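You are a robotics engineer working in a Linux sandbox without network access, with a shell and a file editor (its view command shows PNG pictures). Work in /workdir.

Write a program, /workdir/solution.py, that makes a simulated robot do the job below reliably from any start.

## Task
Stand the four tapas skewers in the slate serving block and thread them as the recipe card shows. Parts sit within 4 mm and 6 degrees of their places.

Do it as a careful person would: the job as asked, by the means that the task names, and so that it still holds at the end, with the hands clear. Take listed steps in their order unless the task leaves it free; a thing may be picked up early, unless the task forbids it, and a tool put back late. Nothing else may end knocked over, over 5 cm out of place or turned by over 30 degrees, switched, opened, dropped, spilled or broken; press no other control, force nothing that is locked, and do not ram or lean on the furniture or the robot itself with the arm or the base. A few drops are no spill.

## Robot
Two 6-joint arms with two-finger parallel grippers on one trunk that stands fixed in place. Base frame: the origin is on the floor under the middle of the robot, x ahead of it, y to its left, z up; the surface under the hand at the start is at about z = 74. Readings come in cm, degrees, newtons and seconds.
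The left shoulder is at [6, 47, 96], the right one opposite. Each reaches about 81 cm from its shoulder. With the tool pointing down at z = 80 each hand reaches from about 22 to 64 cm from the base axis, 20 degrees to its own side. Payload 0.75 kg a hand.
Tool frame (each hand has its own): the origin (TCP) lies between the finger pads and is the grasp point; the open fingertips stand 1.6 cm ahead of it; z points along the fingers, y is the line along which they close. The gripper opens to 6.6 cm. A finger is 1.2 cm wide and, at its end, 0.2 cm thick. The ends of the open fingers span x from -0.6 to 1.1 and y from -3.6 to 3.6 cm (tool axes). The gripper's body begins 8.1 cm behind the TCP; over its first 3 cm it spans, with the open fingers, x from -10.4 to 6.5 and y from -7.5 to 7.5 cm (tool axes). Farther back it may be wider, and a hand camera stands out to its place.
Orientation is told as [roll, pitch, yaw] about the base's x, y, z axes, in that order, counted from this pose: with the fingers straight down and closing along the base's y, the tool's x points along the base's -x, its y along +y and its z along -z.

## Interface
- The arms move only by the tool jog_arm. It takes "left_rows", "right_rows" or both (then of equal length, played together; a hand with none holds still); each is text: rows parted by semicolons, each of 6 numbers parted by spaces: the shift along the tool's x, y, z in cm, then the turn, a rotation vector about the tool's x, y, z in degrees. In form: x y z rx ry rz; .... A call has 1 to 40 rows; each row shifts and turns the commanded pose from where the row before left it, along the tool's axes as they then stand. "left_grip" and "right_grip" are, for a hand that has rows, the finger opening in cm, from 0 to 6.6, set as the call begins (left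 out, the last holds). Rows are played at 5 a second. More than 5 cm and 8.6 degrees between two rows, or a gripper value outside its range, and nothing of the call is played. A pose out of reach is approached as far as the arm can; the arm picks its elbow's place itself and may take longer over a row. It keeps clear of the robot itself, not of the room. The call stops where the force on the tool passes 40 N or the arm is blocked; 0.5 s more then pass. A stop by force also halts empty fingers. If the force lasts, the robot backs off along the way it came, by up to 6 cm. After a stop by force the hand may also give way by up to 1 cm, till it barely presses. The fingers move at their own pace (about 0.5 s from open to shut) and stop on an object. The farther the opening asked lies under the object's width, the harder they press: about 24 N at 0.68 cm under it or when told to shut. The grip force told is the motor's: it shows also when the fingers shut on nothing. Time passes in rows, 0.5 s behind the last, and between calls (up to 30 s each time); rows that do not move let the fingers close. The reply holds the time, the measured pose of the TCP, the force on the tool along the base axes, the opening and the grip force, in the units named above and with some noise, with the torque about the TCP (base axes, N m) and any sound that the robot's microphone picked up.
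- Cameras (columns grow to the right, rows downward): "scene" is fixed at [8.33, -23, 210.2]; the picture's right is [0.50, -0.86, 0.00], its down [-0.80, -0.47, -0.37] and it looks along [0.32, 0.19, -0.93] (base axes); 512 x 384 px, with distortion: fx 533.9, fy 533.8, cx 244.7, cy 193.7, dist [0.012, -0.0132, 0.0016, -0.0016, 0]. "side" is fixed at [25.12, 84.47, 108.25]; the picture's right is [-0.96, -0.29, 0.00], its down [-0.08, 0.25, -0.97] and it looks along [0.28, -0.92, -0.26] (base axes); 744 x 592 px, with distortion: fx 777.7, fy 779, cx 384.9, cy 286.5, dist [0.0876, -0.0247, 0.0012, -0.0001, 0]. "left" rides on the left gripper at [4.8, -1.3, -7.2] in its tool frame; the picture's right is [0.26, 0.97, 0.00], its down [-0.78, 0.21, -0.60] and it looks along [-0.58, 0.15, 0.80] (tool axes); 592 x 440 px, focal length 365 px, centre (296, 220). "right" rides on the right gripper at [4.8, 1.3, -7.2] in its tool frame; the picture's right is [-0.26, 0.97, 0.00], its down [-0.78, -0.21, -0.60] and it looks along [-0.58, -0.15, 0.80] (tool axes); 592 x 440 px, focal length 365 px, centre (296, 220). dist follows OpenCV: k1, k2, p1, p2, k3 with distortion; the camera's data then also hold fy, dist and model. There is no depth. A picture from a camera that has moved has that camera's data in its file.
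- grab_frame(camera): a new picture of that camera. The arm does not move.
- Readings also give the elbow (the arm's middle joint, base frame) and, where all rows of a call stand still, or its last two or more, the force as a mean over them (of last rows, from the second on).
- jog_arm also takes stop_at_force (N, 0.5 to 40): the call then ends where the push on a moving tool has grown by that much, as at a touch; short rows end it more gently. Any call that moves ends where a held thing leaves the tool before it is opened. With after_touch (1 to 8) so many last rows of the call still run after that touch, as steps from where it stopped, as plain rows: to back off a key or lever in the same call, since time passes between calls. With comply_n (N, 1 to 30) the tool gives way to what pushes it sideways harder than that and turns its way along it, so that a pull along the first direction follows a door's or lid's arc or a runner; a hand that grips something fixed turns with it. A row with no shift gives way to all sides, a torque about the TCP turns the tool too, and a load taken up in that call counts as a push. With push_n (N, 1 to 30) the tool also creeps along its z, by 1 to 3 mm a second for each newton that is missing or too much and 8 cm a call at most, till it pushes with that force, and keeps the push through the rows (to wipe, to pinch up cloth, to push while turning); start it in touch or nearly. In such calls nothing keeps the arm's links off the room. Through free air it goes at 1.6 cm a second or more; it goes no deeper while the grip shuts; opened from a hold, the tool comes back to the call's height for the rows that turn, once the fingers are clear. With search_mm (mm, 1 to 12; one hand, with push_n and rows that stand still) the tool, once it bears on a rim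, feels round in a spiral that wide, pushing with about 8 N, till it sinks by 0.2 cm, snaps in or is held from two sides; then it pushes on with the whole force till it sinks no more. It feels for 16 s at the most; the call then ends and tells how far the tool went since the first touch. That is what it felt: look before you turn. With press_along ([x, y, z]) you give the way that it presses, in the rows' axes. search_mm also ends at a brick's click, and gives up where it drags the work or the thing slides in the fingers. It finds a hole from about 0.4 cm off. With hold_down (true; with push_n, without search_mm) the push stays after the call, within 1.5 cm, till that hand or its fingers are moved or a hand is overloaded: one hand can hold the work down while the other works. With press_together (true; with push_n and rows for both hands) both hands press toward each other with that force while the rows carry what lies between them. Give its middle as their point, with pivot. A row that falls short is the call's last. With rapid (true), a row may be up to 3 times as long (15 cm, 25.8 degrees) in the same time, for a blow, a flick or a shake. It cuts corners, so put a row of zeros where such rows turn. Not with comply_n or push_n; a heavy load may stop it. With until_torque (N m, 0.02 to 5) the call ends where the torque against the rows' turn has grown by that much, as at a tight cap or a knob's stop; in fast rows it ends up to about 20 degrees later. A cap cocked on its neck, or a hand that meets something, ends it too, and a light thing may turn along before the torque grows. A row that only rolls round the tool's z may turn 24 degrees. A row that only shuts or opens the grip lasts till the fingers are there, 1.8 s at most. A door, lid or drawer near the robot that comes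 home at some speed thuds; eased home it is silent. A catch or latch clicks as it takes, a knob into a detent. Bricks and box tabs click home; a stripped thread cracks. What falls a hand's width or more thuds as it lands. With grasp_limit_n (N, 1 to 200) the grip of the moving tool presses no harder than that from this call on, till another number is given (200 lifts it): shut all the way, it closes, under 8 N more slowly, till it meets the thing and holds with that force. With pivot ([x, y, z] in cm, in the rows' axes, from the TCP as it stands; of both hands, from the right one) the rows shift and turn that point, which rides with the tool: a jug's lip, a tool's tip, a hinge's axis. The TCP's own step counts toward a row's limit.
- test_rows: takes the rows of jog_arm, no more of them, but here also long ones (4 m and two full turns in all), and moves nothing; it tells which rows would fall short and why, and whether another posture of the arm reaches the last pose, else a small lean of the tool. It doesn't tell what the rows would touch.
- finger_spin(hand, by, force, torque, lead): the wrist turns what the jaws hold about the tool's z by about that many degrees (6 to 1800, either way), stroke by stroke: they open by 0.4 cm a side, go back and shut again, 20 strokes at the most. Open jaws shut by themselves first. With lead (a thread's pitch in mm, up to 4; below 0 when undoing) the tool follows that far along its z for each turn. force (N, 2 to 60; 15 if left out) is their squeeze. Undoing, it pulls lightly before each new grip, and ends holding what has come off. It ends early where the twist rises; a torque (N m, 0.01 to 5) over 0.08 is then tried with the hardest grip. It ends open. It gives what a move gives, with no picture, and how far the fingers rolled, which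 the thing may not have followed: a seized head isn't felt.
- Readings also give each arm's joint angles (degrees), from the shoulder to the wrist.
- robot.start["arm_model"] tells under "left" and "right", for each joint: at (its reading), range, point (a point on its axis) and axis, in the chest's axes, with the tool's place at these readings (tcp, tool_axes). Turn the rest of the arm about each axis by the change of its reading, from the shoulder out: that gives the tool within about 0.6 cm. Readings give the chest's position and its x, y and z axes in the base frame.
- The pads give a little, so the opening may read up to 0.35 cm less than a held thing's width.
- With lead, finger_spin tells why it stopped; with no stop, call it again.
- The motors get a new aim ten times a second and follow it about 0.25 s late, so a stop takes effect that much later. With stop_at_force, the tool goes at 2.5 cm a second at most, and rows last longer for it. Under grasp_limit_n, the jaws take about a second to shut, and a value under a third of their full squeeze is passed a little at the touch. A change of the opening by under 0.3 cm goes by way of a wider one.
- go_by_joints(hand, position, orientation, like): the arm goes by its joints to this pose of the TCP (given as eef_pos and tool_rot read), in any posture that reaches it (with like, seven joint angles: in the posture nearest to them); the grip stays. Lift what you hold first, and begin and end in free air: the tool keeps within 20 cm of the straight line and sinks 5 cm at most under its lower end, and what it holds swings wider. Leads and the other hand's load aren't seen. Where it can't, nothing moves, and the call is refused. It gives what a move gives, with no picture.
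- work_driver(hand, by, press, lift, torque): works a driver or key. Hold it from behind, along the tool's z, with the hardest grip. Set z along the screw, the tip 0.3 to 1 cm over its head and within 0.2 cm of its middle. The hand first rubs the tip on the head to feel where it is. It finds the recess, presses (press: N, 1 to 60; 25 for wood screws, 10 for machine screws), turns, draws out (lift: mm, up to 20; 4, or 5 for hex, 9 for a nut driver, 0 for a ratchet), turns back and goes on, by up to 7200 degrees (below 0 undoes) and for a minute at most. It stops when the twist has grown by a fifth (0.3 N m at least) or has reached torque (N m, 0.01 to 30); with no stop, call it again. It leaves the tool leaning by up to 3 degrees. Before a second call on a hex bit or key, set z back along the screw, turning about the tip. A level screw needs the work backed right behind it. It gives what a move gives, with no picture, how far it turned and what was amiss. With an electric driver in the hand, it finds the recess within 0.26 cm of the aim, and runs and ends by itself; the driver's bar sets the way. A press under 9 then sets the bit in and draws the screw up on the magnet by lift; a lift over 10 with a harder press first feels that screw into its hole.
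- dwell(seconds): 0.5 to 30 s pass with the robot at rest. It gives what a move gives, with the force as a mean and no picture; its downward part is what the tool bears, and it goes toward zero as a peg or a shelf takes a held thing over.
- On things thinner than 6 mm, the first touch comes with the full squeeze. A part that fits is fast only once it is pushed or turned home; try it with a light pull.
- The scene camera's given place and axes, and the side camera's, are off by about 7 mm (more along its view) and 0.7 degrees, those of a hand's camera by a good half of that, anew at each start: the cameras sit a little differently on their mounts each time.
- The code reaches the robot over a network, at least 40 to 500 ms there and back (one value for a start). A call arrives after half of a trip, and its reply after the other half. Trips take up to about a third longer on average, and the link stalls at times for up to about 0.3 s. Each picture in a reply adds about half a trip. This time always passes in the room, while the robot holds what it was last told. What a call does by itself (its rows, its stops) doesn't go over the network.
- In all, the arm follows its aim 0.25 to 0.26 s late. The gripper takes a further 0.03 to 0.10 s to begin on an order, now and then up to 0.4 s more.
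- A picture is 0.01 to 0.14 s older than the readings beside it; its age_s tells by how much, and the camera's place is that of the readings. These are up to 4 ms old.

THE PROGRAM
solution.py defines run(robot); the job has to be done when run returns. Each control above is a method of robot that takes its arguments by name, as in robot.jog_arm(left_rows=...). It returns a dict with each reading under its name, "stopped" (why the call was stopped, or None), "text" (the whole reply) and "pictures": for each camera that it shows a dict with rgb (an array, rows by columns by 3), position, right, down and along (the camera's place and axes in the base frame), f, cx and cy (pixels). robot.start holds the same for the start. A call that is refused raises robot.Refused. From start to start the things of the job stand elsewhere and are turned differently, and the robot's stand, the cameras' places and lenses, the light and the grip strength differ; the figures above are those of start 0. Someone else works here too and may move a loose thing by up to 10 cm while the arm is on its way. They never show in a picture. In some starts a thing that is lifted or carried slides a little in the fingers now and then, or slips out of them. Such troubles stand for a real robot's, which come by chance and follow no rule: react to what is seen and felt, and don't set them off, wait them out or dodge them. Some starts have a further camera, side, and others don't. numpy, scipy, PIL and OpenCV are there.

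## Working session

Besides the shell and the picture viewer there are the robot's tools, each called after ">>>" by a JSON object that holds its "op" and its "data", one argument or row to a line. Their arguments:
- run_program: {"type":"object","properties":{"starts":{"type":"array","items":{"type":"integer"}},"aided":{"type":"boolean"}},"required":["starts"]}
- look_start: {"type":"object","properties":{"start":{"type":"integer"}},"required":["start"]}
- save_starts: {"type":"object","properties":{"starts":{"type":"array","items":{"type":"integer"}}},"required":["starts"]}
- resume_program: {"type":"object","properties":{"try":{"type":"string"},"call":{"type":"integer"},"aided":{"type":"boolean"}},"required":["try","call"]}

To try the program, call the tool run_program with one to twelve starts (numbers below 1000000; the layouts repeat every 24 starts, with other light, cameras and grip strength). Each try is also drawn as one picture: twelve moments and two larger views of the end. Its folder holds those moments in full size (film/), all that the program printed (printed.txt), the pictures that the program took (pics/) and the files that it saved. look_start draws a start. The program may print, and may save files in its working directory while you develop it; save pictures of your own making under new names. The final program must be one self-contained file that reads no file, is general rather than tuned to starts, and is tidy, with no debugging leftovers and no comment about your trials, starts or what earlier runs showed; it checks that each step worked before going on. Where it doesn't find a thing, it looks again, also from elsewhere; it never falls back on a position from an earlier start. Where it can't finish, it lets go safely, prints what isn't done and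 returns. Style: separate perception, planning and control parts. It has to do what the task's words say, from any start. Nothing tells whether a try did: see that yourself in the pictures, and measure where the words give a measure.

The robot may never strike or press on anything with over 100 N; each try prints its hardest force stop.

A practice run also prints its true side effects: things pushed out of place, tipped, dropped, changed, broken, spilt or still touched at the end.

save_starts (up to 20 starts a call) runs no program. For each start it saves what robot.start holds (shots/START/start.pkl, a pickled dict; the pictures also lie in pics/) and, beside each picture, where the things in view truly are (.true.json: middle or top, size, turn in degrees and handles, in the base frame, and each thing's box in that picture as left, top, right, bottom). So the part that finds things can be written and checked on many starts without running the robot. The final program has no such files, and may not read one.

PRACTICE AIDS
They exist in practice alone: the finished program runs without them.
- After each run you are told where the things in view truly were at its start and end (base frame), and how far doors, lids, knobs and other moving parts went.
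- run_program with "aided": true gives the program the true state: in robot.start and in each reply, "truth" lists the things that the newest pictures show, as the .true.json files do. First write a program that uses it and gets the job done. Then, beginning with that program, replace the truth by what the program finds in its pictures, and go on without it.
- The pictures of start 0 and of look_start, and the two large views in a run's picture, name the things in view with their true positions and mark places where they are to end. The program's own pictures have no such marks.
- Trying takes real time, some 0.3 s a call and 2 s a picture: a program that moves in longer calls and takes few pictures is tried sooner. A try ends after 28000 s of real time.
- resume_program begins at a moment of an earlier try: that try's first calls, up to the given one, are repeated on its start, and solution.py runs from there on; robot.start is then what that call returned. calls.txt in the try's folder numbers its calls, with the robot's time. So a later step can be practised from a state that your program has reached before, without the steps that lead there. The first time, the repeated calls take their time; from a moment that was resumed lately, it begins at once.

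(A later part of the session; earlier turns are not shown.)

>>> {"op": "run_program", "data": {
  "starts": [120005,120000,120002,120015,120001,120008,120039,120026,120010,120012,120063,120025]
}}

```text
start 120005: the program ran to its end; ended at 1486 s after 708 calls; force stops 0; side effects: none; picture: runs/035_start120005/film.png
truly, at the start (base frame, cm): slate serving block middle [52.3, 2.8, 75.7], turned 93.0 degrees; tapas skewer middle [45.8, -16.2, 80.9], turned -81.0 degrees; chorizo slice middle [36.1, 34.9, 74.6], turned 45.0 degrees; manchego cube middle [38.6, 9.4, 75.0], turned -92.0 degrees; green olive middle [53.1, 42.0, 75.2], turned -74.0 degrees; tapas skewer middle [49.9, -15.6, 80.9], turned -81.0 degrees; gherkin chunk middle [46.2, -40.2, 74.9], turned 100.0 degrees; pearl onion middle [40.4, -12.2, 74.9], turned 177.0 degrees; cherry tomato middle [36.5, -22.2, 75.2], turned 37.0 degrees; tapas skewer middle [54.1, -14.9, 80.9], turned -81.0 degrees; chorizo slice middle [43.0, 0.2, 74.6], turned 145.0 degrees; manchego cube middle [61.9, -2.5, 75.0], turned 4.0 degrees; green olive middle [36.9, 21.2, 75.2], turned 51.0 degrees; tapas skewer middle [58.2, -14.3, 80.9], turned -81.0 degrees; gherkin chunk middle [62.2, -40.8, 74.9], turned 136.0 degrees; pearl onion middle [59.2, -25.5, 76.1], turned 126.0 degrees
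truly, at the end (base frame, cm): slate serving block middle [52.3, 2.8, 75.7], turned 93.0 degrees; tapas skewer middle [52.9, -6.1, 81.5], turned -37.0 degrees; chorizo slice middle [52.4, -0.2, 80.0], turned -152.0 degrees; manchego cube middle [52.4, -0.2, 81.7], turned -169.0 degrees; green olive middle [53.1, 42.0, 75.2], turned -74.0 degrees; tapas skewer middle [52.2, 5.9, 81.5], turned -123.0 degrees; gherkin chunk middle [52.1, 5.9, 80.3], turned -127.0 degrees; pearl onion middle [52.3, 6.0, 82.1], turned -137.0 degrees; cherry tomato middle [36.5, -22.2, 75.2], turned 37.0 degrees; tapas skewer middle [52.5, -0.2, 81.5], turned -149.0 degrees; chorizo slice middle [51.7, 11.9, 80.0], turned 178.0 degrees; manchego cube middle [66.1, 2.7, 75.0], turned 4.0 degrees; green olive middle [36.9, 21.2, 75.2], turned 51.0 degrees; tapas skewer middle [51.8, 11.8, 81.5], turned -129.0 degrees; gherkin chunk middle [52.8, -6.1, 80.3], turned 165.0 degrees; pearl onion middle [53.0, -6.0, 82.1], turned 88.0 degrees
TEST: cubes are put on 8 degrees askew
Setback: the manchego has moved.
Hole 1: NOT DONE, it lacks the manchego, it lacks the olive.
Hole 2: NOT DONE, it lacks the tomato.
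Hole 3: NOT DONE, it lacks the olive.
Hole 4: NOT DONE, it lacks the tomato.

start 120000: the program ran to its end; ended at 1680 s after 704 calls; force stops 0; side effects: none; picture: runs/035_start120000/film.png
truly, at the start (base frame, cm): slate serving block middle [59.1, 4.5, 75.7], turned 114.0 degrees; tapas skewer middle [43.3, -17.0, 80.9], turned -94.0 degrees; chorizo slice middle [34.4, 7.6, 74.6], turned 29.0 degrees; manchego cube middle [61.0, 37.6, 75.0], turned -8.0 degrees; green olive middle [42.9, 35.8, 76.4], turned -137.0 degrees; tapas skewer middle [47.5, -17.3, 80.9], turned -94.0 degrees; gherkin chunk middle [63.8, -38.6, 74.9], turned -1.0 degrees; pearl onion middle [63.7, -16.0, 74.9], turned -155.0 degrees; cherry tomato middle [37.7, -28.6, 75.2], turned 135.0 degrees; tapas skewer middle [51.7, -17.6, 80.9], turned -94.0 degrees; chorizo slice middle [43.4, 13.9, 74.6], turned 120.0 degrees; manchego cube middle [66.3, 31.8, 75.0], turned 180.0 degrees; green olive middle [45.1, 1.2, 75.2], turned -32.0 degrees; tapas skewer middle [55.8, -17.9, 80.9], turned -94.0 degrees; gherkin chunk middle [52.7, -42.1, 74.9], turned 100.0 degrees; pearl onion middle [42.2, -3.2, 74.9], turned -116.0 degrees
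truly, at the end (base frame, cm): slate serving block middle [59.1, 4.5, 75.7], turned 114.0 degrees; tapas skewer middle [55.4, 12.7, 81.5], turned -15.0 degrees; chorizo slice middle [60.2, 1.7, 80.0], turned -62.0 degrees; manchego cube middle [60.4, 1.8, 81.7], turned 25.0 degrees; green olive middle [60.4, 1.8, 83.9], turned 60.0 degrees; tapas skewer middle [57.8, 7.3, 81.5], turned -135.0 degrees; gherkin chunk middle [62.9, -3.6, 80.3], turned 98.0 degrees; pearl onion middle [62.9, -3.6, 82.1], turned -178.0 degrees; cherry tomato middle [62.7, -3.7, 84.3], turned -31.0 degrees; tapas skewer middle [62.8, -3.7, 81.5], turned 171.0 degrees; chorizo slice middle [55.4, 12.7, 80.0], turned 152.0 degrees; manchego cube middle [55.4, 12.7, 81.7], turned 114.0 degrees; green olive middle [55.5, 12.6, 83.9], turned -31.0 degrees; tapas skewer middle [60.4, 1.7, 81.5], turned -145.0 degrees; gherkin chunk middle [57.8, 7.2, 80.3], turned 24.0 degrees; pearl onion middle [57.8, 7.3, 82.1], turned -119.0 degrees
TEST: cubes are put on 8 degrees askew
Hole 1: done.
Hole 2: done.
Hole 3: done.
Hole 4: done.

start 120002: the program ran to its end; ended at 2068 s after 1029 calls; force stops 0; side effects: none; picture: runs/035_start120002/film.png
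truly, at the start (base frame, cm): slate serving block middle [58.5, 9.9, 75.7], turned 172.0 degrees; tapas skewer middle [38.8, -3.8, 80.9], turned -111.0 degrees; chorizo slice middle [66.2, 34.5, 75.8], turned 119.0 degrees; manchego cube middle [73.5, 38.4, 75.0], turned -153.0 degrees; green olive middle [40.8, 26.8, 75.2], turned -42.0 degrees; tapas skewer middle [42.7, -5.3, 80.9], turned -111.0 degrees; gherkin chunk middle [40.4, -28.4, 74.9], turned 162.0 degrees; pearl onion middle [62.8, -29.5, 74.9], turned -80.0 degrees; cherry tomato middle [50.7, -27.9, 75.2], turned 107.0 degrees; tapas skewer middle [46.6, -6.7, 80.9], turned -111.0 degrees; chorizo slice middle [55.6, 18.9, 74.6], turned 90.0 degrees; manchego cube middle [50.5, 38.2, 75.0], turned 118.0 degrees; green olive middle [46.0, 48.2, 75.2], turned -163.0 degrees; tapas skewer middle [50.6, -8.2, 80.9], turned -111.0 degrees; gherkin chunk middle [64.3, -10.6, 74.9], turned -107.0 degrees; pearl onion middle [51.0, -18.4, 76.1], turned -33.0 degrees
truly, at the end (base frame, cm): slate serving block middle [58.5, 9.9, 75.7], turned 172.0 degrees; tapas skewer middle [55.5, 10.3, 81.5], turned -84.0 degrees; chorizo slice middle [61.3, 9.5, 80.0], turned -8.0 degrees; manchego cube middle [61.3, 9.5, 81.7], turned 172.0 degrees; green olive middle [61.4, 9.3, 83.9], turned 151.0 degrees; tapas skewer middle [61.4, 9.4, 81.5], turned -27.0 degrees; gherkin chunk middle [67.4, 8.6, 80.3], turned -43.0 degrees; pearl onion middle [55.5, 10.3, 82.1], turned -47.0 degrees; cherry tomato middle [67.3, 8.6, 84.3], turned -131.0 degrees; tapas skewer middle [49.5, 11.2, 81.5], turned -129.0 degrees; chorizo slice middle [49.5, 11.2, 80.0], turned 94.0 degrees; manchego cube middle [49.5, 11.2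, 81.7], turned 171.0 degrees; green olive middle [49.6, 11.3, 83.9], turned 152.0 degrees; tapas skewer middle [67.4, 8.6, 81.5], turned 127.0 degrees; gherkin chunk middle [55.5, 10.3, 80.3], turned 21.0 degrees; pearl onion middle [67.5, 8.6, 82.1], turned 120.0 degrees
TEST: cubes are put on 8 degrees askew
The skewer did not go straight into place; trying again.
The gherkin did not go straight into place; trying again.
Hole 1: done.
Hole 2: done.
Hole 3: done.
Hole 4: done.

start 120015: the program ran to its end; ended at 1970 s after 970 calls; force stops 0; side effects: none; picture: runs/035_start120015/film.png
truly, at the start (base frame, cm): slate serving block middle [59.1, 7.8, 75.7], turned -44.0 degrees; tapas skewer middle [53.7, -11.3, 80.9], turned -84.0 degrees; chorizo slice middle [38.7, 11.7, 74.6], turned -142.0 degrees; manchego cube middle [48.9, 46.9, 75.0], turned -5.0 degrees; green olive middle [62.7, 23.6, 75.2], turned 116.0 degrees; tapas skewer middle [57.8, -10.8, 80.9], turned -84.0 degrees; gherkin chunk middle [62.0, -36.9, 74.9], turned -58.0 degrees; pearl onion middle [64.2, -30.1, 74.9], turned 36.0 degrees; cherry tomato middle [36.6, -10.0, 75.2], turned -44.0 degrees; tapas skewer middle [62.0, -10.4, 80.9], turned -84.0 degrees; chorizo slice middle [35.0, 25.0, 74.6], turned 3.0 degrees; manchego cube middle [56.7, 45.5, 75.0], turned -30.0 degrees; green olive middle [36.4, 33.0, 75.2], turned 82.0 degrees; tapas skewer middle [66.2, -9.9, 80.9], turned -84.0 degrees; gherkin chunk middle [37.7, -33.4, 74.9], turned -46.0 degrees; pearl onion middle [43.3, -24.9, 76.1], turned 48.0 degrees
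truly, at the end (base frame, cm): slate serving block middle [59.1, 7.8, 75.7], turned -44.0 degrees; tapas skewer middle [65.6, 1.5, 81.5], turned 106.0 degrees; chorizo slice middle [52.6, 14.1, 80.0], turned -132.0 degrees; manchego cube middle [52.8, 14.0, 81.7], turned -44.0 degrees; green olive middle [61.3, 5.6, 83.9], turned 125.0 degrees; tapas skewer middle [61.3, 5.7, 81.5], turned -129.0 degrees; gherkin chunk middle [65.6, 1.6, 80.3], turned 56.0 degrees; pearl onion middle [57.0, 9.9, 82.1], turned 71.0 degrees; cherry tomato middle [65.5, 1.5, 84.3], turned 39.0 degrees; tapas skewer middle [56.9, 9.9, 81.5], turned -134.0 degrees; chorizo slice middle [61.2, 5.7, 80.0], turned -111.0 degrees; manchego cube middle [61.3, 5.6, 81.7], turned -134.0 degrees; green olive middle [52.7, 14.1, 83.9], turned 29.0 degrees; tapas skewer middle [52.7, 14.1, 81.5], turned -86.0 degrees; gherkin chunk middle [57.0, 9.8, 80.3], turned 36.0 degrees; pearl onion middle [65.7, 1.5, 82.1], turned 147.0 degrees
TEST: cubes are put on 8 degrees askew
Setback: the onion is not where it was.
Hole 1: done.
Hole 2: done.
Hole 3: done.
Hole 4: done.

start 120001: the program ran to its end; ended at 1861 s after 948 calls; force stops 0; side effects: none; picture: runs/035_start120001/film.png
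truly, at the start (base frame, cm): slate serving block middle [58.9, -8.7, 75.7], turned 24.0 degrees; tapas skewer middle [45.7, -21.5, 80.9], turned -90.0 degrees; chorizo slice middle [62.1, 19.5, 75.5], turned 135.0 degrees; manchego cube middle [55.8, 18.8, 76.2], turned 154.0 degrees; green olive middle [63.7, 29.8, 75.2], turned -58.0 degrees; tapas skewer middle [49.9, -21.5, 80.9], turned -90.0 degrees; gherkin chunk middle [39.7, -44.3, 74.9], turned -160.0 degrees; pearl onion middle [37.5, -4.7, 74.9], turned -141.0 degrees; cherry tomato middle [37.8, -22.3, 75.2], turned 21.0 degrees; tapas skewer middle [54.1, -21.5, 80.9], turned -90.0 degrees; chorizo slice middle [41.2, 6.2, 74.6], turned 148.0 degrees; manchego cube middle [59.2, 13.1, 75.0], turned -157.0 degrees; green olive middle [43.9, 33.4, 75.2], turned 149.0 degrees; tapas skewer middle [58.3, -21.5, 80.9], turned -90.0 degrees; gherkin chunk middle [64.8, -41.8, 74.9], turned -18.0 degrees; pearl onion middle [50.7, -28.8, 76.1], turned -149.0 degrees
truly, at the end (base frame, cm): slate serving block middle [58.9, -8.7, 75.7], turned 24.0 degrees; tapas skewer middle [56.1, -9.9, 81.5], turned -51.0 degrees; chorizo slice middle [56.1, -9.9, 80.0], turned 88.0 degrees; manchego cube middle [66.9, -5.2, 81.7], turned 116.0 degrees; green olive middle [67.1, -5.1, 83.9], turned 124.0 degrees; tapas skewer middle [50.6, -12.4, 81.5], turned -21.0 degrees; gherkin chunk middle [50.7, -12.3, 80.3], turned -47.0 degrees; pearl onion middle [61.5, -7.5, 82.1], turned -62.0 degrees; cherry tomato middle [50.6, -12.3, 84.3], turned 12.0 degrees; tapas skewer middle [67.0, -5.1, 81.5], turned -156.0 degrees; chorizo slice middle [67.0, -5.1, 80.0], turned 71.0 degrees; manchego cube middle [56.1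, -10.0, 81.7], turned -156.0 degrees; green olive middle [56.0, -9.9, 83.9], turned -4.0 degrees; tapas skewer middle [61.6, -7.5, 81.5], turned -143.0 degrees; gherkin chunk middle [61.5, -7.5, 80.3], turned 60.0 degrees; pearl onion middle [50.5, -12.4, 82.1], turned -109.0 degrees
Setback: the onion is not where it was.
TEST: the skewers are pushed over by some degrees
Hole 1: done.
Hole 2: done.
Hole 3: done.
Hole 4: done.

start 120008: the program ran to its end; ended at 1921 s after 919 calls; force stops 0; side effects: none; picture: runs/035_start120008/film.png
truly, at the start (base frame, cm): slate serving block middle [36.3, -16.3, 75.7], turned -90.0 degrees; tapas skewer middle [47.4, -27.8, 80.9], turned -87.0 degrees; chorizo slice middle [32.3, 21.6, 74.6], turned 109.0 degrees; manchego cube middle [68.0, 14.7, 75.0], turned -54.0 degrees; green olive middle [62.9, 15.2, 75.2], turned -140.0 degrees; tapas skewer middle [51.6, -27.6, 80.9], turned -87.0 degrees; gherkin chunk middle [62.2, -8.1, 74.9], turned -35.0 degrees; pearl onion middle [36.2, -34.6, 74.9], turned -134.0 degrees; cherry tomato middle [47.1, -50.9, 75.2], turned -12.0 degrees; tapas skewer middle [55.8, -27.3, 80.9], turned -87.0 degrees; chorizo slice middle [44.1, 2.6, 74.6], turned -159.0 degrees; manchego cube middle [39.0, 27.0, 75.0], turned -40.0 degrees; green olive middle [52.2, 28.5, 75.2], turned 177.0 degrees; tapas skewer middle [60.0, -27.1, 80.9], turned -87.0 degrees; gherkin chunk middle [67.2, -18.8, 74.9], turned -17.0 degrees; pearl onion middle [43.5, -21.6, 74.9], turned 79.0 degrees
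truly, at the end (base frame, cm): slate serving block middle [36.3, -16.3, 75.7], turned -90.0 degrees; tapas skewer middle [36.4, -7.2, 81.5], turned -106.0 degrees; chorizo slice middle [36.3, -7.2, 80.0], turned -118.0 degrees; manchego cube middle [36.4, -19.3, 81.7], turned 91.0 degrees; green olive middle [36.5, -7.2, 83.9], turned 165.0 degrees; tapas skewer middle [36.2, -25.3, 81.5], turned -155.0 degrees; gherkin chunk middle [36.3, -13.4, 80.3], turned 89.0 degrees; pearl onion middle [36.3, -13.4, 82.1], turned -123.0 degrees; cherry tomato middle [36.3, -13.3, 84.3], turned 56.0 degrees; tapas skewer middle [36.4, -13.3, 81.5], turned 164.0 degrees; chorizo slice middle [36.4, -19.3, 80.0], turned 152.0 degrees; manchego cube middle [36.5, -7.3, 81.7], turned 0.0 degrees; green olive middle [36.3, -19.2, 83.9], turned -142.0 degrees; tapas skewer middle [36.3, -19.3, 81.5], turned -16.0 degrees; gherkin chunk middle [36.1, -25.3, 80.3], turned 103.0 degrees; pearl onion middle [36.3, -25.3, 82.1], turned 134.0 degrees
The skewer did not go straight into place; trying again.
The skewer did not go straight into place; trying again.
TEST: the skewers are pushed over by some degrees
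Hole 1: done.
Hole 2: done.
Hole 3: done.
Hole 4: done.

start 120039: the program ran to its end; ended at 2977 s after 1380 calls; force stops 0; side effects: none; picture: runs/035_start120039/film.png
truly, at the start (base frame, cm): slate serving block middle [59.1, 7.8, 75.7], turned -44.0 degrees; tapas skewer middle [53.7, -11.3, 80.9], turned -84.0 degrees; chorizo slice middle [38.7, 11.7, 74.6], turned -142.0 degrees; manchego cube middle [48.9, 46.9, 75.0], turned -5.0 degrees; green olive middle [62.7, 23.6, 75.2], turned 116.0 degrees; tapas skewer middle [57.8, -10.8, 80.9], turned -84.0 degrees; gherkin chunk middle [62.0, -36.9, 74.9], turned -58.0 degrees; pearl onion middle [64.2, -30.1, 74.9], turned 37.0 degrees; cherry tomato middle [36.6, -10.0, 75.2], turned -43.0 degrees; tapas skewer middle [62.0, -10.4, 80.9], turned -84.0 degrees; chorizo slice middle [35.0, 25.0, 74.6], turned 3.0 degrees; manchego cube middle [56.7, 45.5, 75.0], turned -30.0 degrees; green olive middle [36.4, 33.0, 75.2], turned 82.0 degrees; tapas skewer middle [66.2, -9.9, 80.9], turned -84.0 degrees; gherkin chunk middle [37.7, -33.4, 74.9], turned -46.0 degrees; pearl onion middle [43.3, -24.9, 76.1], turned 48.0 degrees
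truly, at the end (base frame, cm): slate serving block middle [59.1, 7.8, 75.7], turned -44.0 degrees; tapas skewer middle [52.7, 14.0, 81.5], turned -149.0 degrees; chorizo slice middle [52.6, 14.0, 80.0], turned -159.0 degrees; manchego cube middle [52.7, 14.0, 81.7], turned -44.0 degrees; green olive middle [61.2, 5.6, 83.9], turned 137.0 degrees; tapas skewer middle [65.6, 1.5, 81.5], turned 146.0 degrees; gherkin chunk middle [65.7, 1.5, 80.3], turned 118.0 degrees; pearl onion middle [57.0, 9.8, 82.1], turned 60.0 degrees; cherry tomato middle [65.5, 1.6, 84.3], turned 44.0 degrees; tapas skewer middle [61.2, 5.7, 81.5], turned -179.0 degrees; chorizo slice middle [61.3, 5.7, 80.0], turned -112.0 degrees; manchego cube middle [61.4, 5.7, 81.7], turned -137.0 degrees; green olive middle [52.7, 14.0, 83.9], turned 2.0 degrees; tapas skewer middle [57.0, 9.9, 81.5], turned -101.0 degrees; gherkin chunk middle [57.0, 9.9, 80.3], turned 14.0 degrees; pearl onion middle [65.5, 1.5, 82.1], turned 146.0 degrees
The skewer did not go straight into place; trying again.
The skewer did not go straight into place; trying again.
Setback: the skewer is not where it was.
The skewer did not go straight into place; trying again.
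The skewer did not go straight into place; trying again.
The skewer did not go straight into place; trying again.
The gherkin did not go straight into place; trying again.
TEST: the skewers are pushed over by some degrees
Setback: the fingers did not get round the threaded tomato.
Hole 1: done.
Hole 2: done.
Hole 3: done.
Hole 4: done.

start 120026: the program ran to its end; ended at 2203 s after 1110 calls; force stops 0; side effects: none; picture: runs/035_start120026/film.png
truly, at the start (base frame, cm): slate serving block middle [58.5, 9.9, 75.7], turned 172.0 degrees; tapas skewer middle [38.8, -3.8, 80.9], turned -111.0 degrees; chorizo slice middle [66.2, 34.5, 75.8], turned 119.0 degrees; manchego cube middle [73.5, 38.4, 75.0], turned -153.0 degrees; green olive middle [40.8, 26.8, 75.2], turned -42.0 degrees; tapas skewer middle [42.7, -5.3, 80.9], turned -111.0 degrees; gherkin chunk middle [40.4, -28.4, 74.9], turned 162.0 degrees; pearl onion middle [62.8, -29.5, 74.9], turned -80.0 degrees; cherry tomato middle [50.7, -27.9, 75.2], turned 107.0 degrees; tapas skewer middle [46.6, -6.7, 80.9], turned -111.0 degrees; chorizo slice middle [55.6, 18.9, 74.6], turned 90.0 degrees; manchego cube middle [50.5, 38.2, 75.0], turned 118.0 degrees; green olive middle [46.0, 48.2, 75.2], turned -163.0 degrees; tapas skewer middle [50.6, -8.2, 80.9], turned -111.0 degrees; gherkin chunk middle [64.3, -10.6, 74.9], turned -107.0 degrees; pearl onion middle [51.0, -18.4, 76.1], turned -33.0 degrees
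truly, at the end (base frame, cm): slate serving block middle [58.5, 9.9, 75.7], turned 172.0 degrees; tapas skewer middle [55.5, 10.4, 81.5], turned -139.0 degrees; chorizo slice middle [61.4, 9.6, 80.0], turned 106.0 degrees; manchego cube middle [61.3, 9.5, 81.7], turned 172.0 degrees; green olive middle [49.6, 11.1, 83.9], turned -81.0 degrees; tapas skewer middle [61.4, 9.5, 81.5], turned -24.0 degrees; gherkin chunk middle [67.3, 8.7, 80.3], turned -13.0 degrees; pearl onion middle [67.5, 8.6, 82.1], turned 73.0 degrees; cherry tomato middle [67.4, 8.6, 84.3], turned -137.0 degrees; tapas skewer middle [67.4, 8.6, 81.5], turned -24.0 degrees; chorizo slice middle [49.6, 11.3, 80.0], turned 69.0 degrees; manchego cube middle [49.6, 11.1, 81.7], turned -8.0 degrees; green olive middle [61.4, 9.6, 83.9], turned -39.0 degrees; tapas skewer middle [49.5, 11.2, 81.5], turned -173.0 degrees; gherkin chunk middle [55.4, 10.3, 80.3], turned 26.0 degrees; pearl onion middle [55.4, 10.3, 82.1], turned 51.0 degrees
The skewer did not go straight into place; trying again.
The onion did not go straight into place; trying again.
Setback: the olive is not where it was.
TEST: the skewers are pushed over by some degrees
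Hole 1: done.
Hole 2: done.
Hole 3: done.
Hole 4: done.

start 120010: the program ran to its end; ended at 1802 s after 901 calls; force stops 0; side effects: none; picture: runs/035_start120010/film.png
truly, at the start (base frame, cm): slate serving block middle [43.0, -1.4, 75.7], turned -143.0 degrees; tapas skewer middle [42.5, -21.8, 80.9], turned -71.0 degrees; chorizo slice middle [45.1, 17.1, 75.8], turned -58.0 degrees; manchego cube middle [60.7, 28.4, 75.0], turned -30.0 degrees; green olive middle [34.0, 17.5, 76.4], turned 134.0 degrees; tapas skewer middle [46.5, -20.5, 80.9], turned -71.0 degrees; gherkin chunk middle [62.5, -13.8, 74.9], turned -154.0 degrees; pearl onion middle [66.9, -25.5, 74.9], turned -64.0 degrees; cherry tomato middle [63.9, -35.0, 75.2], turned -28.0 degrees; tapas skewer middle [50.5, -19.2, 80.9], turned -71.0 degrees; chorizo slice middle [64.0, -5.6, 74.6], turned 142.0 degrees; manchego cube middle [68.1, 8.7, 75.0], turned 124.0 degrees; green olive middle [57.1, 17.8, 75.0], turned -76.0 degrees; tapas skewer middle [54.5, -17.8, 80.9], turned -71.0 degrees; gherkin chunk middle [55.0, -37.4, 76.1], turned 168.0 degrees; pearl onion middle [43.7, -49.8, 74.9], turned -147.0 degrees
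truly, at the end (base frame, cm): slate serving block middle [43.0, -1.4, 75.7], turned -143.0 degrees; tapas skewer middle [45.4, 0.3, 81.5], turned -7.0 degrees; chorizo slice middle [50.2, 4.1, 80.0], turned -42.0 degrees; manchego cube middle [50.3, 4.0, 81.7], turned -55.0 degrees; green olive middle [40.6, -3.1, 83.9], turned 90.0 degrees; tapas skewer middle [35.9, -6.8, 81.5], turned -68.0 degrees; gherkin chunk middle [45.4, 0.3, 80.3], turned -80.0 degrees; pearl onion middle [45.4, 0.3, 82.1], turned -45.0 degrees; cherry tomato middle [45.5, 0.4, 84.3], turned 8.0 degrees; tapas skewer middle [50.2, 4.0, 81.5], turned -127.0 degrees; chorizo slice middle [40.6, -3.3, 80.0], turned -110.0 degrees; manchego cube middle [40.6, -3.2, 81.7], turned 41.0 degrees; green olive middle [50.2, 4.0, 83.9], turned 13.0 degrees; tapas skewer middle [40.6, -3.2, 81.5], turned -98.0 degrees; gherkin chunk middle [36.0, -6.9, 80.3], turned -125.0 degrees; pearl onion middle [36.0, -6.8, 82.1], turned -163.0 degrees
The skewer did not go straight into place; trying again.
TEST: the skewers are pushed over by some degrees
Hole 1: done.
Hole 2: done.
Hole 3: done.
Hole 4: done.

start 120012: the program ran to its end; ended at 2202 s after 920 calls; force stops 0; side effects: none; picture: runs/035_start120012/film.png
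truly, at the start (base frame, cm): slate serving block middle [55.3, 0.3, 75.7], turned -133.0 degrees; tapas skewer middle [46.2, -17.1, 80.9], turned -91.0 degrees; chorizo slice middle [24.1, 23.4, 74.6], turned 49.0 degrees; manchego cube middle [38.1, 12.7, 75.0], turned 111.0 degrees; green olive middle [65.8, 33.9, 75.2], turned 89.0 degrees; tapas skewer middle [50.4, -17.1, 80.9], turned -91.0 degrees; gherkin chunk middle [39.9, -37.0, 74.9], turned -67.0 degrees; pearl onion middle [64.2, -21.6, 74.9], turned -19.0 degrees; cherry tomato middle [36.2, -9.8, 75.2], turned 137.0 degrees; tapas skewer middle [54.6, -17.2, 80.9], turned -91.0 degrees; chorizo slice middle [59.6, 17.0, 74.6], turned 27.0 degrees; manchego cube middle [59.4, 35.4, 76.2], turned 21.0 degrees; green olive middle [64.5, 39.8, 75.2], turned -172.0 degrees; tapas skewer middle [58.8, -17.3, 80.9], turned -91.0 degrees; gherkin chunk middle [46.0, -28.2, 76.1], turned -90.0 degrees; pearl onion middle [67.5, -32.8, 74.9], turned 67.0 degrees
truly, at the end (base frame, cm): slate serving block middle [55.3, 0.3, 75.7], turned -133.0 degrees; tapas skewer middle [53.2, -1.9, 81.5], turned -118.0 degrees; chorizo slice middle [61.4, 6.9, 80.0], turned -136.0 degrees; manchego cube middle [61.4, 6.7, 81.7], turned -136.0 degrees; green olive middle [53.1, -1.9, 83.9], turned 18.0 degrees; tapas skewer middle [49.2, -6.4, 81.5], turned -119.0 degrees; gherkin chunk middle [49.1, -6.5, 80.3], turned -132.0 degrees; pearl onion middle [49.2, -6.4, 82.1], turned -2.0 degrees; cherry tomato middle [57.5, 2.5, 84.3], turned 134.0 degrees; tapas skewer middle [61.4, 6.8, 81.5], turned 93.0 degrees; chorizo slice middle [53.2, -1.9, 80.0], turned -12.0 degrees; manchego cube middle [53.2, -2.0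, 81.7], turned -46.0 degrees; green olive middle [61.4, 6.7, 83.9], turned 106.0 degrees; tapas skewer middle [57.4, 2.4, 81.5], turned -141.0 degrees; gherkin chunk middle [57.4, 2.3, 80.3], turned 168.0 degrees; pearl onion middle [57.5, 2.4, 82.1], turned 45.0 degrees
TEST: the skewers are pushed over by some degrees
Hole 1: done.
Hole 2: done.
Hole 3: done.
Hole 4: done.

start 120063: the program ran to its end; ended at 1913 s after 971 calls; force stops 0; side effects: none; picture: runs/035_start120063/film.png
truly, at the start (base frame, cm): slate serving block middle [59.1, 7.8, 75.7], turned -44.0 degrees; tapas skewer middle [53.7, -11.3, 80.9], turned -84.0 degrees; chorizo slice middle [38.7, 11.7, 74.6], turned -142.0 degrees; manchego cube middle [48.9, 46.9, 75.0], turned -5.0 degrees; green olive middle [62.7, 23.6, 75.2], turned 116.0 degrees; tapas skewer middle [57.8, -10.8, 80.9], turned -84.0 degrees; gherkin chunk middle [62.0, -36.9, 74.9], turned -58.0 degrees; pearl onion middle [64.2, -30.1, 74.9], turned 36.0 degrees; cherry tomato middle [36.6, -10.0, 75.2], turned -44.0 degrees; tapas skewer middle [62.0, -10.4, 80.9], turned -84.0 degrees; chorizo slice middle [35.0, 25.0, 74.6], turned 3.0 degrees; manchego cube middle [56.7, 45.5, 75.0], turned -30.0 degrees; green olive middle [36.4, 33.0, 75.2], turned 82.0 degrees; tapas skewer middle [66.2, -9.9, 80.9], turned -84.0 degrees; gherkin chunk middle [37.7, -33.4, 74.9], turned -46.0 degrees; pearl onion middle [43.3, -24.9, 76.1], turned 48.0 degrees
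truly, at the end (base frame, cm): slate serving block middle [59.1, 7.8, 75.7], turned -44.0 degrees; tapas skewer middle [52.6, 14.1, 81.5], turned -150.0 degrees; chorizo slice middle [52.5, 14.1, 80.0], turned -154.0 degrees; manchego cube middle [52.6, 14.1, 81.7], turned -44.0 degrees; green olive middle [61.3, 5.7, 83.9], turned 122.0 degrees; tapas skewer middle [65.5, 1.5, 81.5], turned -167.0 degrees; gherkin chunk middle [57.0, 9.8, 80.3], turned 46.0 degrees; pearl onion middle [56.9, 10.0, 82.1], turned 62.0 degrees; cherry tomato middle [65.5, 1.6, 84.3], turned 24.0 degrees; tapas skewer middle [61.2, 5.7, 81.5], turned -126.0 degrees; chorizo slice middle [61.2, 5.8, 80.0], turned -109.0 degrees; manchego cube middle [61.1, 5.8, 81.7], turned -134.0 degrees; green olive middle [52.6, 14.2, 83.9], turned 11.0 degrees; tapas skewer middle [57.0, 9.9, 81.5], turned -123.0 degrees; gherkin chunk middle [65.5, 1.5, 80.3], turned 128.0 degrees; pearl onion middle [65.5, 1.6, 82.1], turned 143.0 degrees
The skewer did not go straight into place; trying again.
Hole 1: done.
Hole 2: done.
Hole 3: done.
Hole 4: done.

start 120025: the program ran to its end; ended at 1354 s after 718 calls; force stops 0; side effects: none; picture: runs/035_start120025/film.png
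truly, at the start (base frame, cm): slate serving block middle [58.9, -8.7, 75.7], turned 24.0 degrees; tapas skewer middle [45.7, -21.5, 80.9], turned -90.0 degrees; chorizo slice middle [62.1, 19.5, 75.5], turned 135.0 degrees; manchego cube middle [55.8, 18.8, 76.2], turned 154.0 degrees; green olive middle [63.7, 29.8, 75.2], turned -58.0 degrees; tapas skewer middle [49.9, -21.5, 80.9], turned -90.0 degrees; gherkin chunk middle [39.7, -44.3, 74.9], turned -160.0 degrees; pearl onion middle [37.5, -4.7, 74.9], turned -141.0 degrees; cherry tomato middle [37.8, -22.3, 75.2], turned 21.0 degrees; tapas skewer middle [54.1, -21.5, 80.9], turned -90.0 degrees; chorizo slice middle [41.2, 6.2, 74.6], turned 148.0 degrees; manchego cube middle [59.2, 13.1, 75.0], turned -157.0 degrees; green olive middle [43.9, 33.4, 75.2], turned 149.0 degrees; tapas skewer middle [58.3, -21.5, 80.9], turned -90.0 degrees; gherkin chunk middle [64.8, -41.8, 74.9], turned -18.0 degrees; pearl onion middle [50.7, -28.8, 76.1], turned -149.0 degrees
truly, at the end (base frame, cm): slate serving block middle [58.8, -8.7, 75.7], turned 24.0 degrees; tapas skewer middle [56.1, -10.0, 81.5], turned -15.0 degrees; chorizo slice middle [56.0, -10.0, 80.0], turned 110.0 degrees; manchego cube middle [67.0, -5.2, 81.7], turned 25.0 degrees; green olive middle [67.1, -5.1, 83.9], turned 145.0 degrees; tapas skewer middle [50.6, -12.4, 81.5], turned -17.0 degrees; gherkin chunk middle [50.5, -12.4, 80.3], turned -55.0 degrees; pearl onion middle [50.5, -12.3, 82.1], turned -119.0 degrees; cherry tomato middle [50.6, -12.4, 84.3], turned 23.0 degrees; tapas skewer middle [67.1, -5.1, 81.5], turned -154.0 degrees; chorizo slice middle [67.1, -5.2, 80.0], turned 167.0 degrees; manchego cube middle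 [56.0, -9.9, 81.7], turned -156.0 degrees; green olive middle [56.2, -10.0, 83.9], turned -147.0 degrees; tapas skewer middle [61.6, -7.5, 81.5], turned -146.0 degrees; gherkin chunk middle [61.6, -7.6, 80.3], turned 35.0 degrees; pearl onion middle [61.5, -7.5, 82.1], turned -76.0 degrees
The chorizo did not go straight into place; trying again.
Hole 1: done.
Hole 2: done.
Hole 3: done.
Hole 4: done.
```

```bash
cd /workdir && cp -r src keep/src_035 && grep -vE "held|track|enter|home|tip" runs/035_start120005/notes.txt | grep -E "===|!!!|update|manchego" | tail -42 | cut -c1-170; for s in 120000 120002 120015 120001 120008 120039 120026 120010 120012 120063 120025; do echo "## $s"; grep -E "SPOILT|tops|=== reseat|!!!" runs/035_start$s/notes.txt | awk '/tops/{t=$0;next}{if(t)print t; t=""; print}END{print t}' | cut -c1-100 | awk '/reseat/{print $1,$3,$4,$5;next}{print}' ; done
```

```text
75 update 33 views; missing {'gherkin': 1} stacks [0, 0, 0, 0] blk [52.35  2.75 74.  ] []
75 === right manchego [61.92 -2.62 75.02] t1 h5 -> [32.  0. 75.] cost 20.3 lean 41 drop 0.0 open 3.5
80  follow 1.00 manchego [62.04 -2.69 75.01] t1 h94 d [ 0.13 -0.06 -0.01] 2
82 !!! Setback the manchego has moved
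96  follow -0.00 manchego [61.93 -1.94 75.01] t0 h57 d [-0.11  0.75 -0.  ] 4
96 update 4 views; missing {'gherkin': 1} stacks [0, 0, 0, 0] blk [52.35  2.72 74.  ] []
148  follow 0.96 manchego [38.59  9.29 75.01] t0 h88 d [-0.04 -0.04  0.01] 4
148  follow 1.00 manchego [66.17  2.56 75.04] t2 h3 d [-0.02  0.05  0.03] 4
148 update 25 views; missing {} stacks [0, 0, 0, 0] blk [52.32  2.72 74.  ] []
148 === right skewer [ 58.2  -14.47  77.85] t0 h0 -> 0 cost 9.6 lean 50 drop 0.0 open 3.0
160 !!! Rethink
160 === right skewer [ 58.19 -14.28  77.92] t0 h0 -> [32.    0.   74.69] cost 16.1 lean 50 drop 0.4 open 1.3
171 === right skewer [32.09 -0.1  74.69] t90 h-45 -> 0 cost 9.4 lean 40 drop 0.0 open 3.5
205 === right skewer [ 49.86 -15.74  77.85] t0 h0 -> 1 cost 5.2 lean 35 drop 0.0 open 3.0
238 === right skewer [ 54.02 -15.1   77.84] t0 h0 -> 2 cost 3.5 lean 25 drop 0.0 open 3.0
269 === right skewer [ 45.7  -16.37  77.84] t0 h0 -> 3 cost 3.0 lean 25 drop 0.0 open 3.0
304 === right gherkin [ 46.11 -40.3   74.92] t1 h0 -> 1 cost 5.6 lean 40 drop 0.0 open 4.0
339 === left chorizo [36.08 34.82 74.66] t1 h0 -> 2 cost 3.4 lean 30 drop 0.0 open 4.6
373 === right gherkin [ 62.13 -41.    74.92] t1 h0 -> 3 cost 2.3 lean 20 drop 0.0 open 4.0
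406 === left chorizo [43.01  0.11 74.68] t1 h0 -> 0 cost 1.2 lean 10 drop 0.0 open 4.6
445 === right manchego [38.59  9.29 75.01] t0 h88 -> 2 cost 3.3 lean 30 drop 0.0 open 3.7
450  follow 1.05 manchego [38.67  9.43 75.01] t1 h87 d [0.08 0.14 0.  ] 2
483  seated 0.91 manchego [ 0.11 -0.04 -0.07] t1.1 yaw 7.3 1 
483 === right onion [ 59.22 -25.72  76.15] t0 h0 -> 3 cost 1.8 lean 20 drop 0.0 open 3.8
514 === left onion [ 40.35 -12.34  74.96] t1 h0 -> 1 cost 3.0 lean 35 drop 0.0 open 3.8
550 === NONE
601  follow 0.97 manchego [66.17  2.56 75.03] t1 h4 d [-0.   -0.   -0.01] 4
601  seated 0.89 manchego [-0.2   0.    0.01] t0.4 yaw 8.5 4 
601 update 24 views; missing {} stacks [2, 3, 3, 3] blk [52.34  2.73 74.  ] []
601 === NONE
652  follow 1.00 manchego [66.15  2.52 75.03] t1 h94 d [-0.01 -0.04 -0.  ] 4
652  seated 0.89 manchego [-0.01 -0.03  0.04] t0.4 yaw 7.6 4 
652 update 25 views; missing {} stacks [2, 3, 3, 3] blk [52.34  2.74 74.  ] []
652 === NONE
703  follow 1.01 manchego [66.18  2.51 75.  ] t0 h4 d [ 0.03 -0.01 -0.02] 3
703  seated 0.93 manchego [ 0.01 -0.04 -0.01] t0.8 yaw 6.1 3 
703 update 25 views; missing {} stacks [2, 3, 3, 3] blk [52.34  2.77 74.  ] []
703 === NONE
## 120000
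592  tops manchego 0.13 tomato 0.20 olive 0.06 tomato 0.03 cubes -8.2 7.1
592 reseat 2 manchego
667  tops olive 0.07 tomato 0.14 olive 0.14 tomato 0.12 cubes -9.9 1.5
667 reseat 0 manchego
699  tops olive 0.06 tomato 0.18 olive 0.12 tomato 0.05 cubes -0.8 2.4
## 120002
103 !!! Rethink
541  tops chorizo 0.08 gherkin 0.10 manchego 0.02 onion 0.17 cubes 8.0
541 reseat 2 manchego
556  tops chorizo 0.08 gherkin 0.10 manchego 0.11 onion 0.17 cubes 9.1
630 !!! Rethink
674  tops manchego 0.13 onion 0.08 manchego 0.09 onion 0.19 cubes -7.4 -0.5
674 reseat 0 manchego
892  tops olive 0.14 tomato 0.10 olive 0.12 tomato 0.31 cubes -0.7 -1.7
892 reseat 3 tomato
926  tops olive 0.17 tomato 0.11 olive 0.69 tomato 0.24 cubes 0.1 -0.8
926 reseat 2 olive
959  tops olive 0.12 tomato 0.14 olive 0.19 tomato 0.27 cubes 0.7 0.5
959 reseat 3 tomato
995  tops olive 0.11 tomato 0.17 olive 0.38 tomato 0.01 cubes -0.7 0.2
995 reseat 2 olive
1024  tops olive 0.12 tomato 0.10 olive 0.12 tomato 0.02 cubes -1.0 0.8
## 120015
478 !!! Setback the onion is not where it was
492 !!! Rethink
646  tops chorizo 0.12 onion 0.14 manchego 0.07 onion 0.22 cubes 8.9
646 reseat 2 manchego
697  tops manchego 0.09 onion 0.16 manchego 0.08 onion 0.22 cubes -8.2 8.5
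697 reseat 0 manchego
731  tops manchego 0.13 onion 0.13 manchego 0.05 onion 0.21 cubes 1.0 8.1
731 reseat 2 manchego
767  tops manchego 0.11 onion 0.09 manchego 0.08 onion 0.12 cubes -0.2 8.7
767 reseat 2 manchego
965  tops olive 0.06 tomato 0.15 olive 0.05 tomato 0.03 cubes 1.4 -0.6
## 120001
397 !!! Setback the onion is not where it was
688  tops olive 0.03 tomato 0.08 olive 0.19 tomato 0.13 cubes 0.2 0.5
703 reseat 0 olive
720 reseat 1 tomato
736 reseat 2 olive
751 reseat 3 tomato
766 SPOILT
780  tops olive 0.57 tomato 0.55 olive 0.79 tomato 0.70 cubes 1.4 4.7
780 reseat 0 olive
811  tops olive 0.13 tomato 0.72 olive 0.79 tomato 0.70 cubes 2.8 4.9
811 reseat 1 tomato
846  tops olive 0.21 tomato 0.11 olive 0.82 tomato 0.75 cubes 1.5 3.1
846 reseat 2 olive
878  tops olive 0.14 tomato 0.09 olive 0.15 tomato 0.75 cubes 2.3 5.2
878 reseat 2 manchego
908  tops olive 0.17 tomato 0.16 olive 0.05 tomato 0.79 cubes 2.8 -0.5
908 reseat 3 tomato
943  tops olive 0.15 tomato 0.10 olive 0.08 tomato 0.07 cubes 2.2 -0.3
## 120008
669  tops olive 0.19 tomato 0.21 olive 0.15 tomato 0.07 cubes 0.1 1.2
681 reseat 0 olive
699 reseat 1 tomato
715 reseat 2 olive
731 reseat 3 tomato
747 SPOILT
763  tops olive 0.59 tomato 0.49 olive 0.60 tomato 0.78 cubes -5.5 2.2
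763 reseat 0 manchego
794  tops olive 0.38 tomato 0.51 olive 0.62 tomato 0.76 cubes 3.5 1.6
794 reseat 0 olive
826  tops olive 0.11 tomato 0.45 olive 0.65 tomato 0.74 cubes -1.7 2.5
826 reseat 1 tomato
855  tops olive 0.13 tomato 0.08 olive 0.64 tomato 0.77 cubes -0.5 2.6
855 reseat 2 olive
884  tops olive 0.11 tomato 0.03 olive 0.03 tomato 0.78 cubes -0.8 0.9
884 reseat 3 tomato
914  tops olive 0.13 tomato 0.04 olive 0.03 tomato 0.06 cubes 0.0 0.3
## 120039
108 !!! Rethink
163 !!! Rethink
183 !!! Rethink
203 !!! Rethink
223 !!! Rethink
243 !!! Rethink
263 !!! Rethink
293 !!! Rethink
313 !!! Rethink
349 !!! Rethink
369 !!! Rethink
434 !!! Setback the skewer is not where it was
674 !!! Rethink
1137  tops olive 0.10 tomato 0.11 olive 0.08 tomato 0.08 cubes -0.4 -0.6
1153 reseat 0 olive
1170 reseat 1 tomato
1187 reseat 2 olive
1202 reseat 3 tomato
1211 !!! Setback the fingers did not get round the threaded tomato
1240  tops olive 0.88 tomato 0.72 olive 0.74 tomato 0.03 cubes 2.0 -3.3
1240 reseat 0 olive
1273  tops olive 0.14 tomato 0.71 olive 0.76 tomato 0.03 cubes 8.6 -4.7
1273 reseat 0 manchego
1307  tops olive 0.18 tomato 0.67 olive 0.78 tomato 0.04 cubes 0.1 -3.5
1307 reseat 1 tomato
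1342  tops olive 0.13 tomato 0.17 olive 0.76 tomato 0.04 cubes -0.1 -4.4
1342 reseat 2 olive
1375  tops olive 0.16 tomato 0.21 olive 0.12 tomato 0.05 cubes -0.6 -2.4
## 120026
195 !!! Rethink
654  tops manchego 0.17 onion 0.18 manchego 0.30 tomato 0.31 cubes 0.2 1.8
675 !!! Setback the olive is not where it was
809  tops olive 0.12 tomato 0.07 olive 0.18 tomato 0.20 cubes -0.2 2.0
824 reseat 0 olive
842 reseat 1 tomato
858 reseat 2 olive
875 reseat 3 tomato
891 SPOILT
907  tops olive 0.69 tomato 0.59 olive 0.85 tomato 0.78 cubes -4.6 15.9
907 reseat 0 manchego
937  tops olive 0.11 tomato 0.57 olive 0.87 tomato 0.86 cubes 0.2 17.1
937 reseat 1 tomato
973  tops olive 0.14 tomato 0.33 olive 0.91 tomato 0.84 cubes 0.5 17.9
973 reseat 1 tomato
1008  tops olive 0.14 tomato 0.14 olive 0.82 tomato 0.81 cubes -0.4 17.3
1008 reseat 2 manchego
1040  tops olive 0.15 tomato 0.58 olive 0.16 tomato 0.89 cubes 0.3 1.1
1040 reseat 1 tomato
1072  tops olive 0.10 tomato 0.19 olive 0.17 tomato 0.87 cubes 0.8 -0.8
1072 reseat 3 tomato
1105  tops olive 0.14 tomato 0.19 olive 0.12 tomato 0.13 cubes 0.2 0.1
## 120010
640  tops olive 0.10 tomato 0.16 olive 0.09 tomato 0.19 cubes 0.3 0.1
655 reseat 0 olive
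672 reseat 1 tomato
688 reseat 2 olive
706 reseat 3 tomato
721 SPOILT
735  tops olive 0.81 tomato 0.64 olive 0.84 tomato 0.63 cubes 4.3 3.9
735 reseat 0 olive
767  tops olive 0.08 tomato 0.73 olive 0.84 tomato 0.66 cubes 4.0 5.0
767 reseat 1 tomato
801  tops olive 0.12 tomato 0.05 olive 0.83 tomato 0.64 cubes 7.3 4.7
801 reseat 0 manchego
831  tops olive 0.05 tomato 0.20 olive 0.85 tomato 0.66 cubes -2.8 3.1
831 reseat 2 olive
864  tops olive 0.05 tomato 0.11 olive 0.16 tomato 0.72 cubes -0.1 3.6
864 reseat 3 tomato
896  tops olive 0.09 tomato 0.17 olive 0.19 tomato 0.12 cubes -2.6 2.3
## 120012
626  tops olive 0.12 tomato 0.13 olive 0.18 tomato 0.15 cubes -0.2 -0.2
640 reseat 0 olive
655 reseat 1 tomato
669 reseat 2 olive
687 reseat 3 tomato
702 SPOILT
719  tops olive 0.84 tomato 0.68 olive 0.82 tomato 0.60 cubes -3.5 -3.3
719 reseat 0 olive
749  tops olive 0.17 tomato 0.72 olive 0.82 tomato 0.68 cubes -3.2 -2.6
749 reseat 1 tomato
784  tops olive 0.18 tomato 0.17 olive 0.84 tomato 0.64 cubes -5.4 -4.5
784 reseat 0 manchego
817  tops olive 0.45 tomato 0.28 olive 0.87 tomato 0.70 cubes -1.7 -5.3
817 reseat 0 olive
850  tops olive 0.10 tomato 0.25 olive 0.84 tomato 0.68 cubes -2.7 -3.6
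850 reseat 2 olive
880  tops olive 0.12 tomato 0.20 olive 0.10 tomato 0.67 cubes 2.9 -2.6
880 reseat 3 tomato
915  tops olive 0.11 tomato 0.19 olive 0.13 tomato 0.09 cubes -2.4 -3.1
## 120063
110 !!! Rethink
163 !!! Rethink
183 !!! Rethink
203 !!! Rethink
347 !!! Rethink
796  tops manchego 0.43 onion 0.20 manchego 0.48 tomato 0.47 cubes -0.6 1.6
796 reseat 3 tomato
966  tops olive 0.19 tomato 0.10 olive 0.03 tomato 0.09 cubes -1.1 0.1
## 120025
713  tops olive 0.13 tomato 0.18 olive 0.19 tomato 0.11 cubes 0.4 0.5
```

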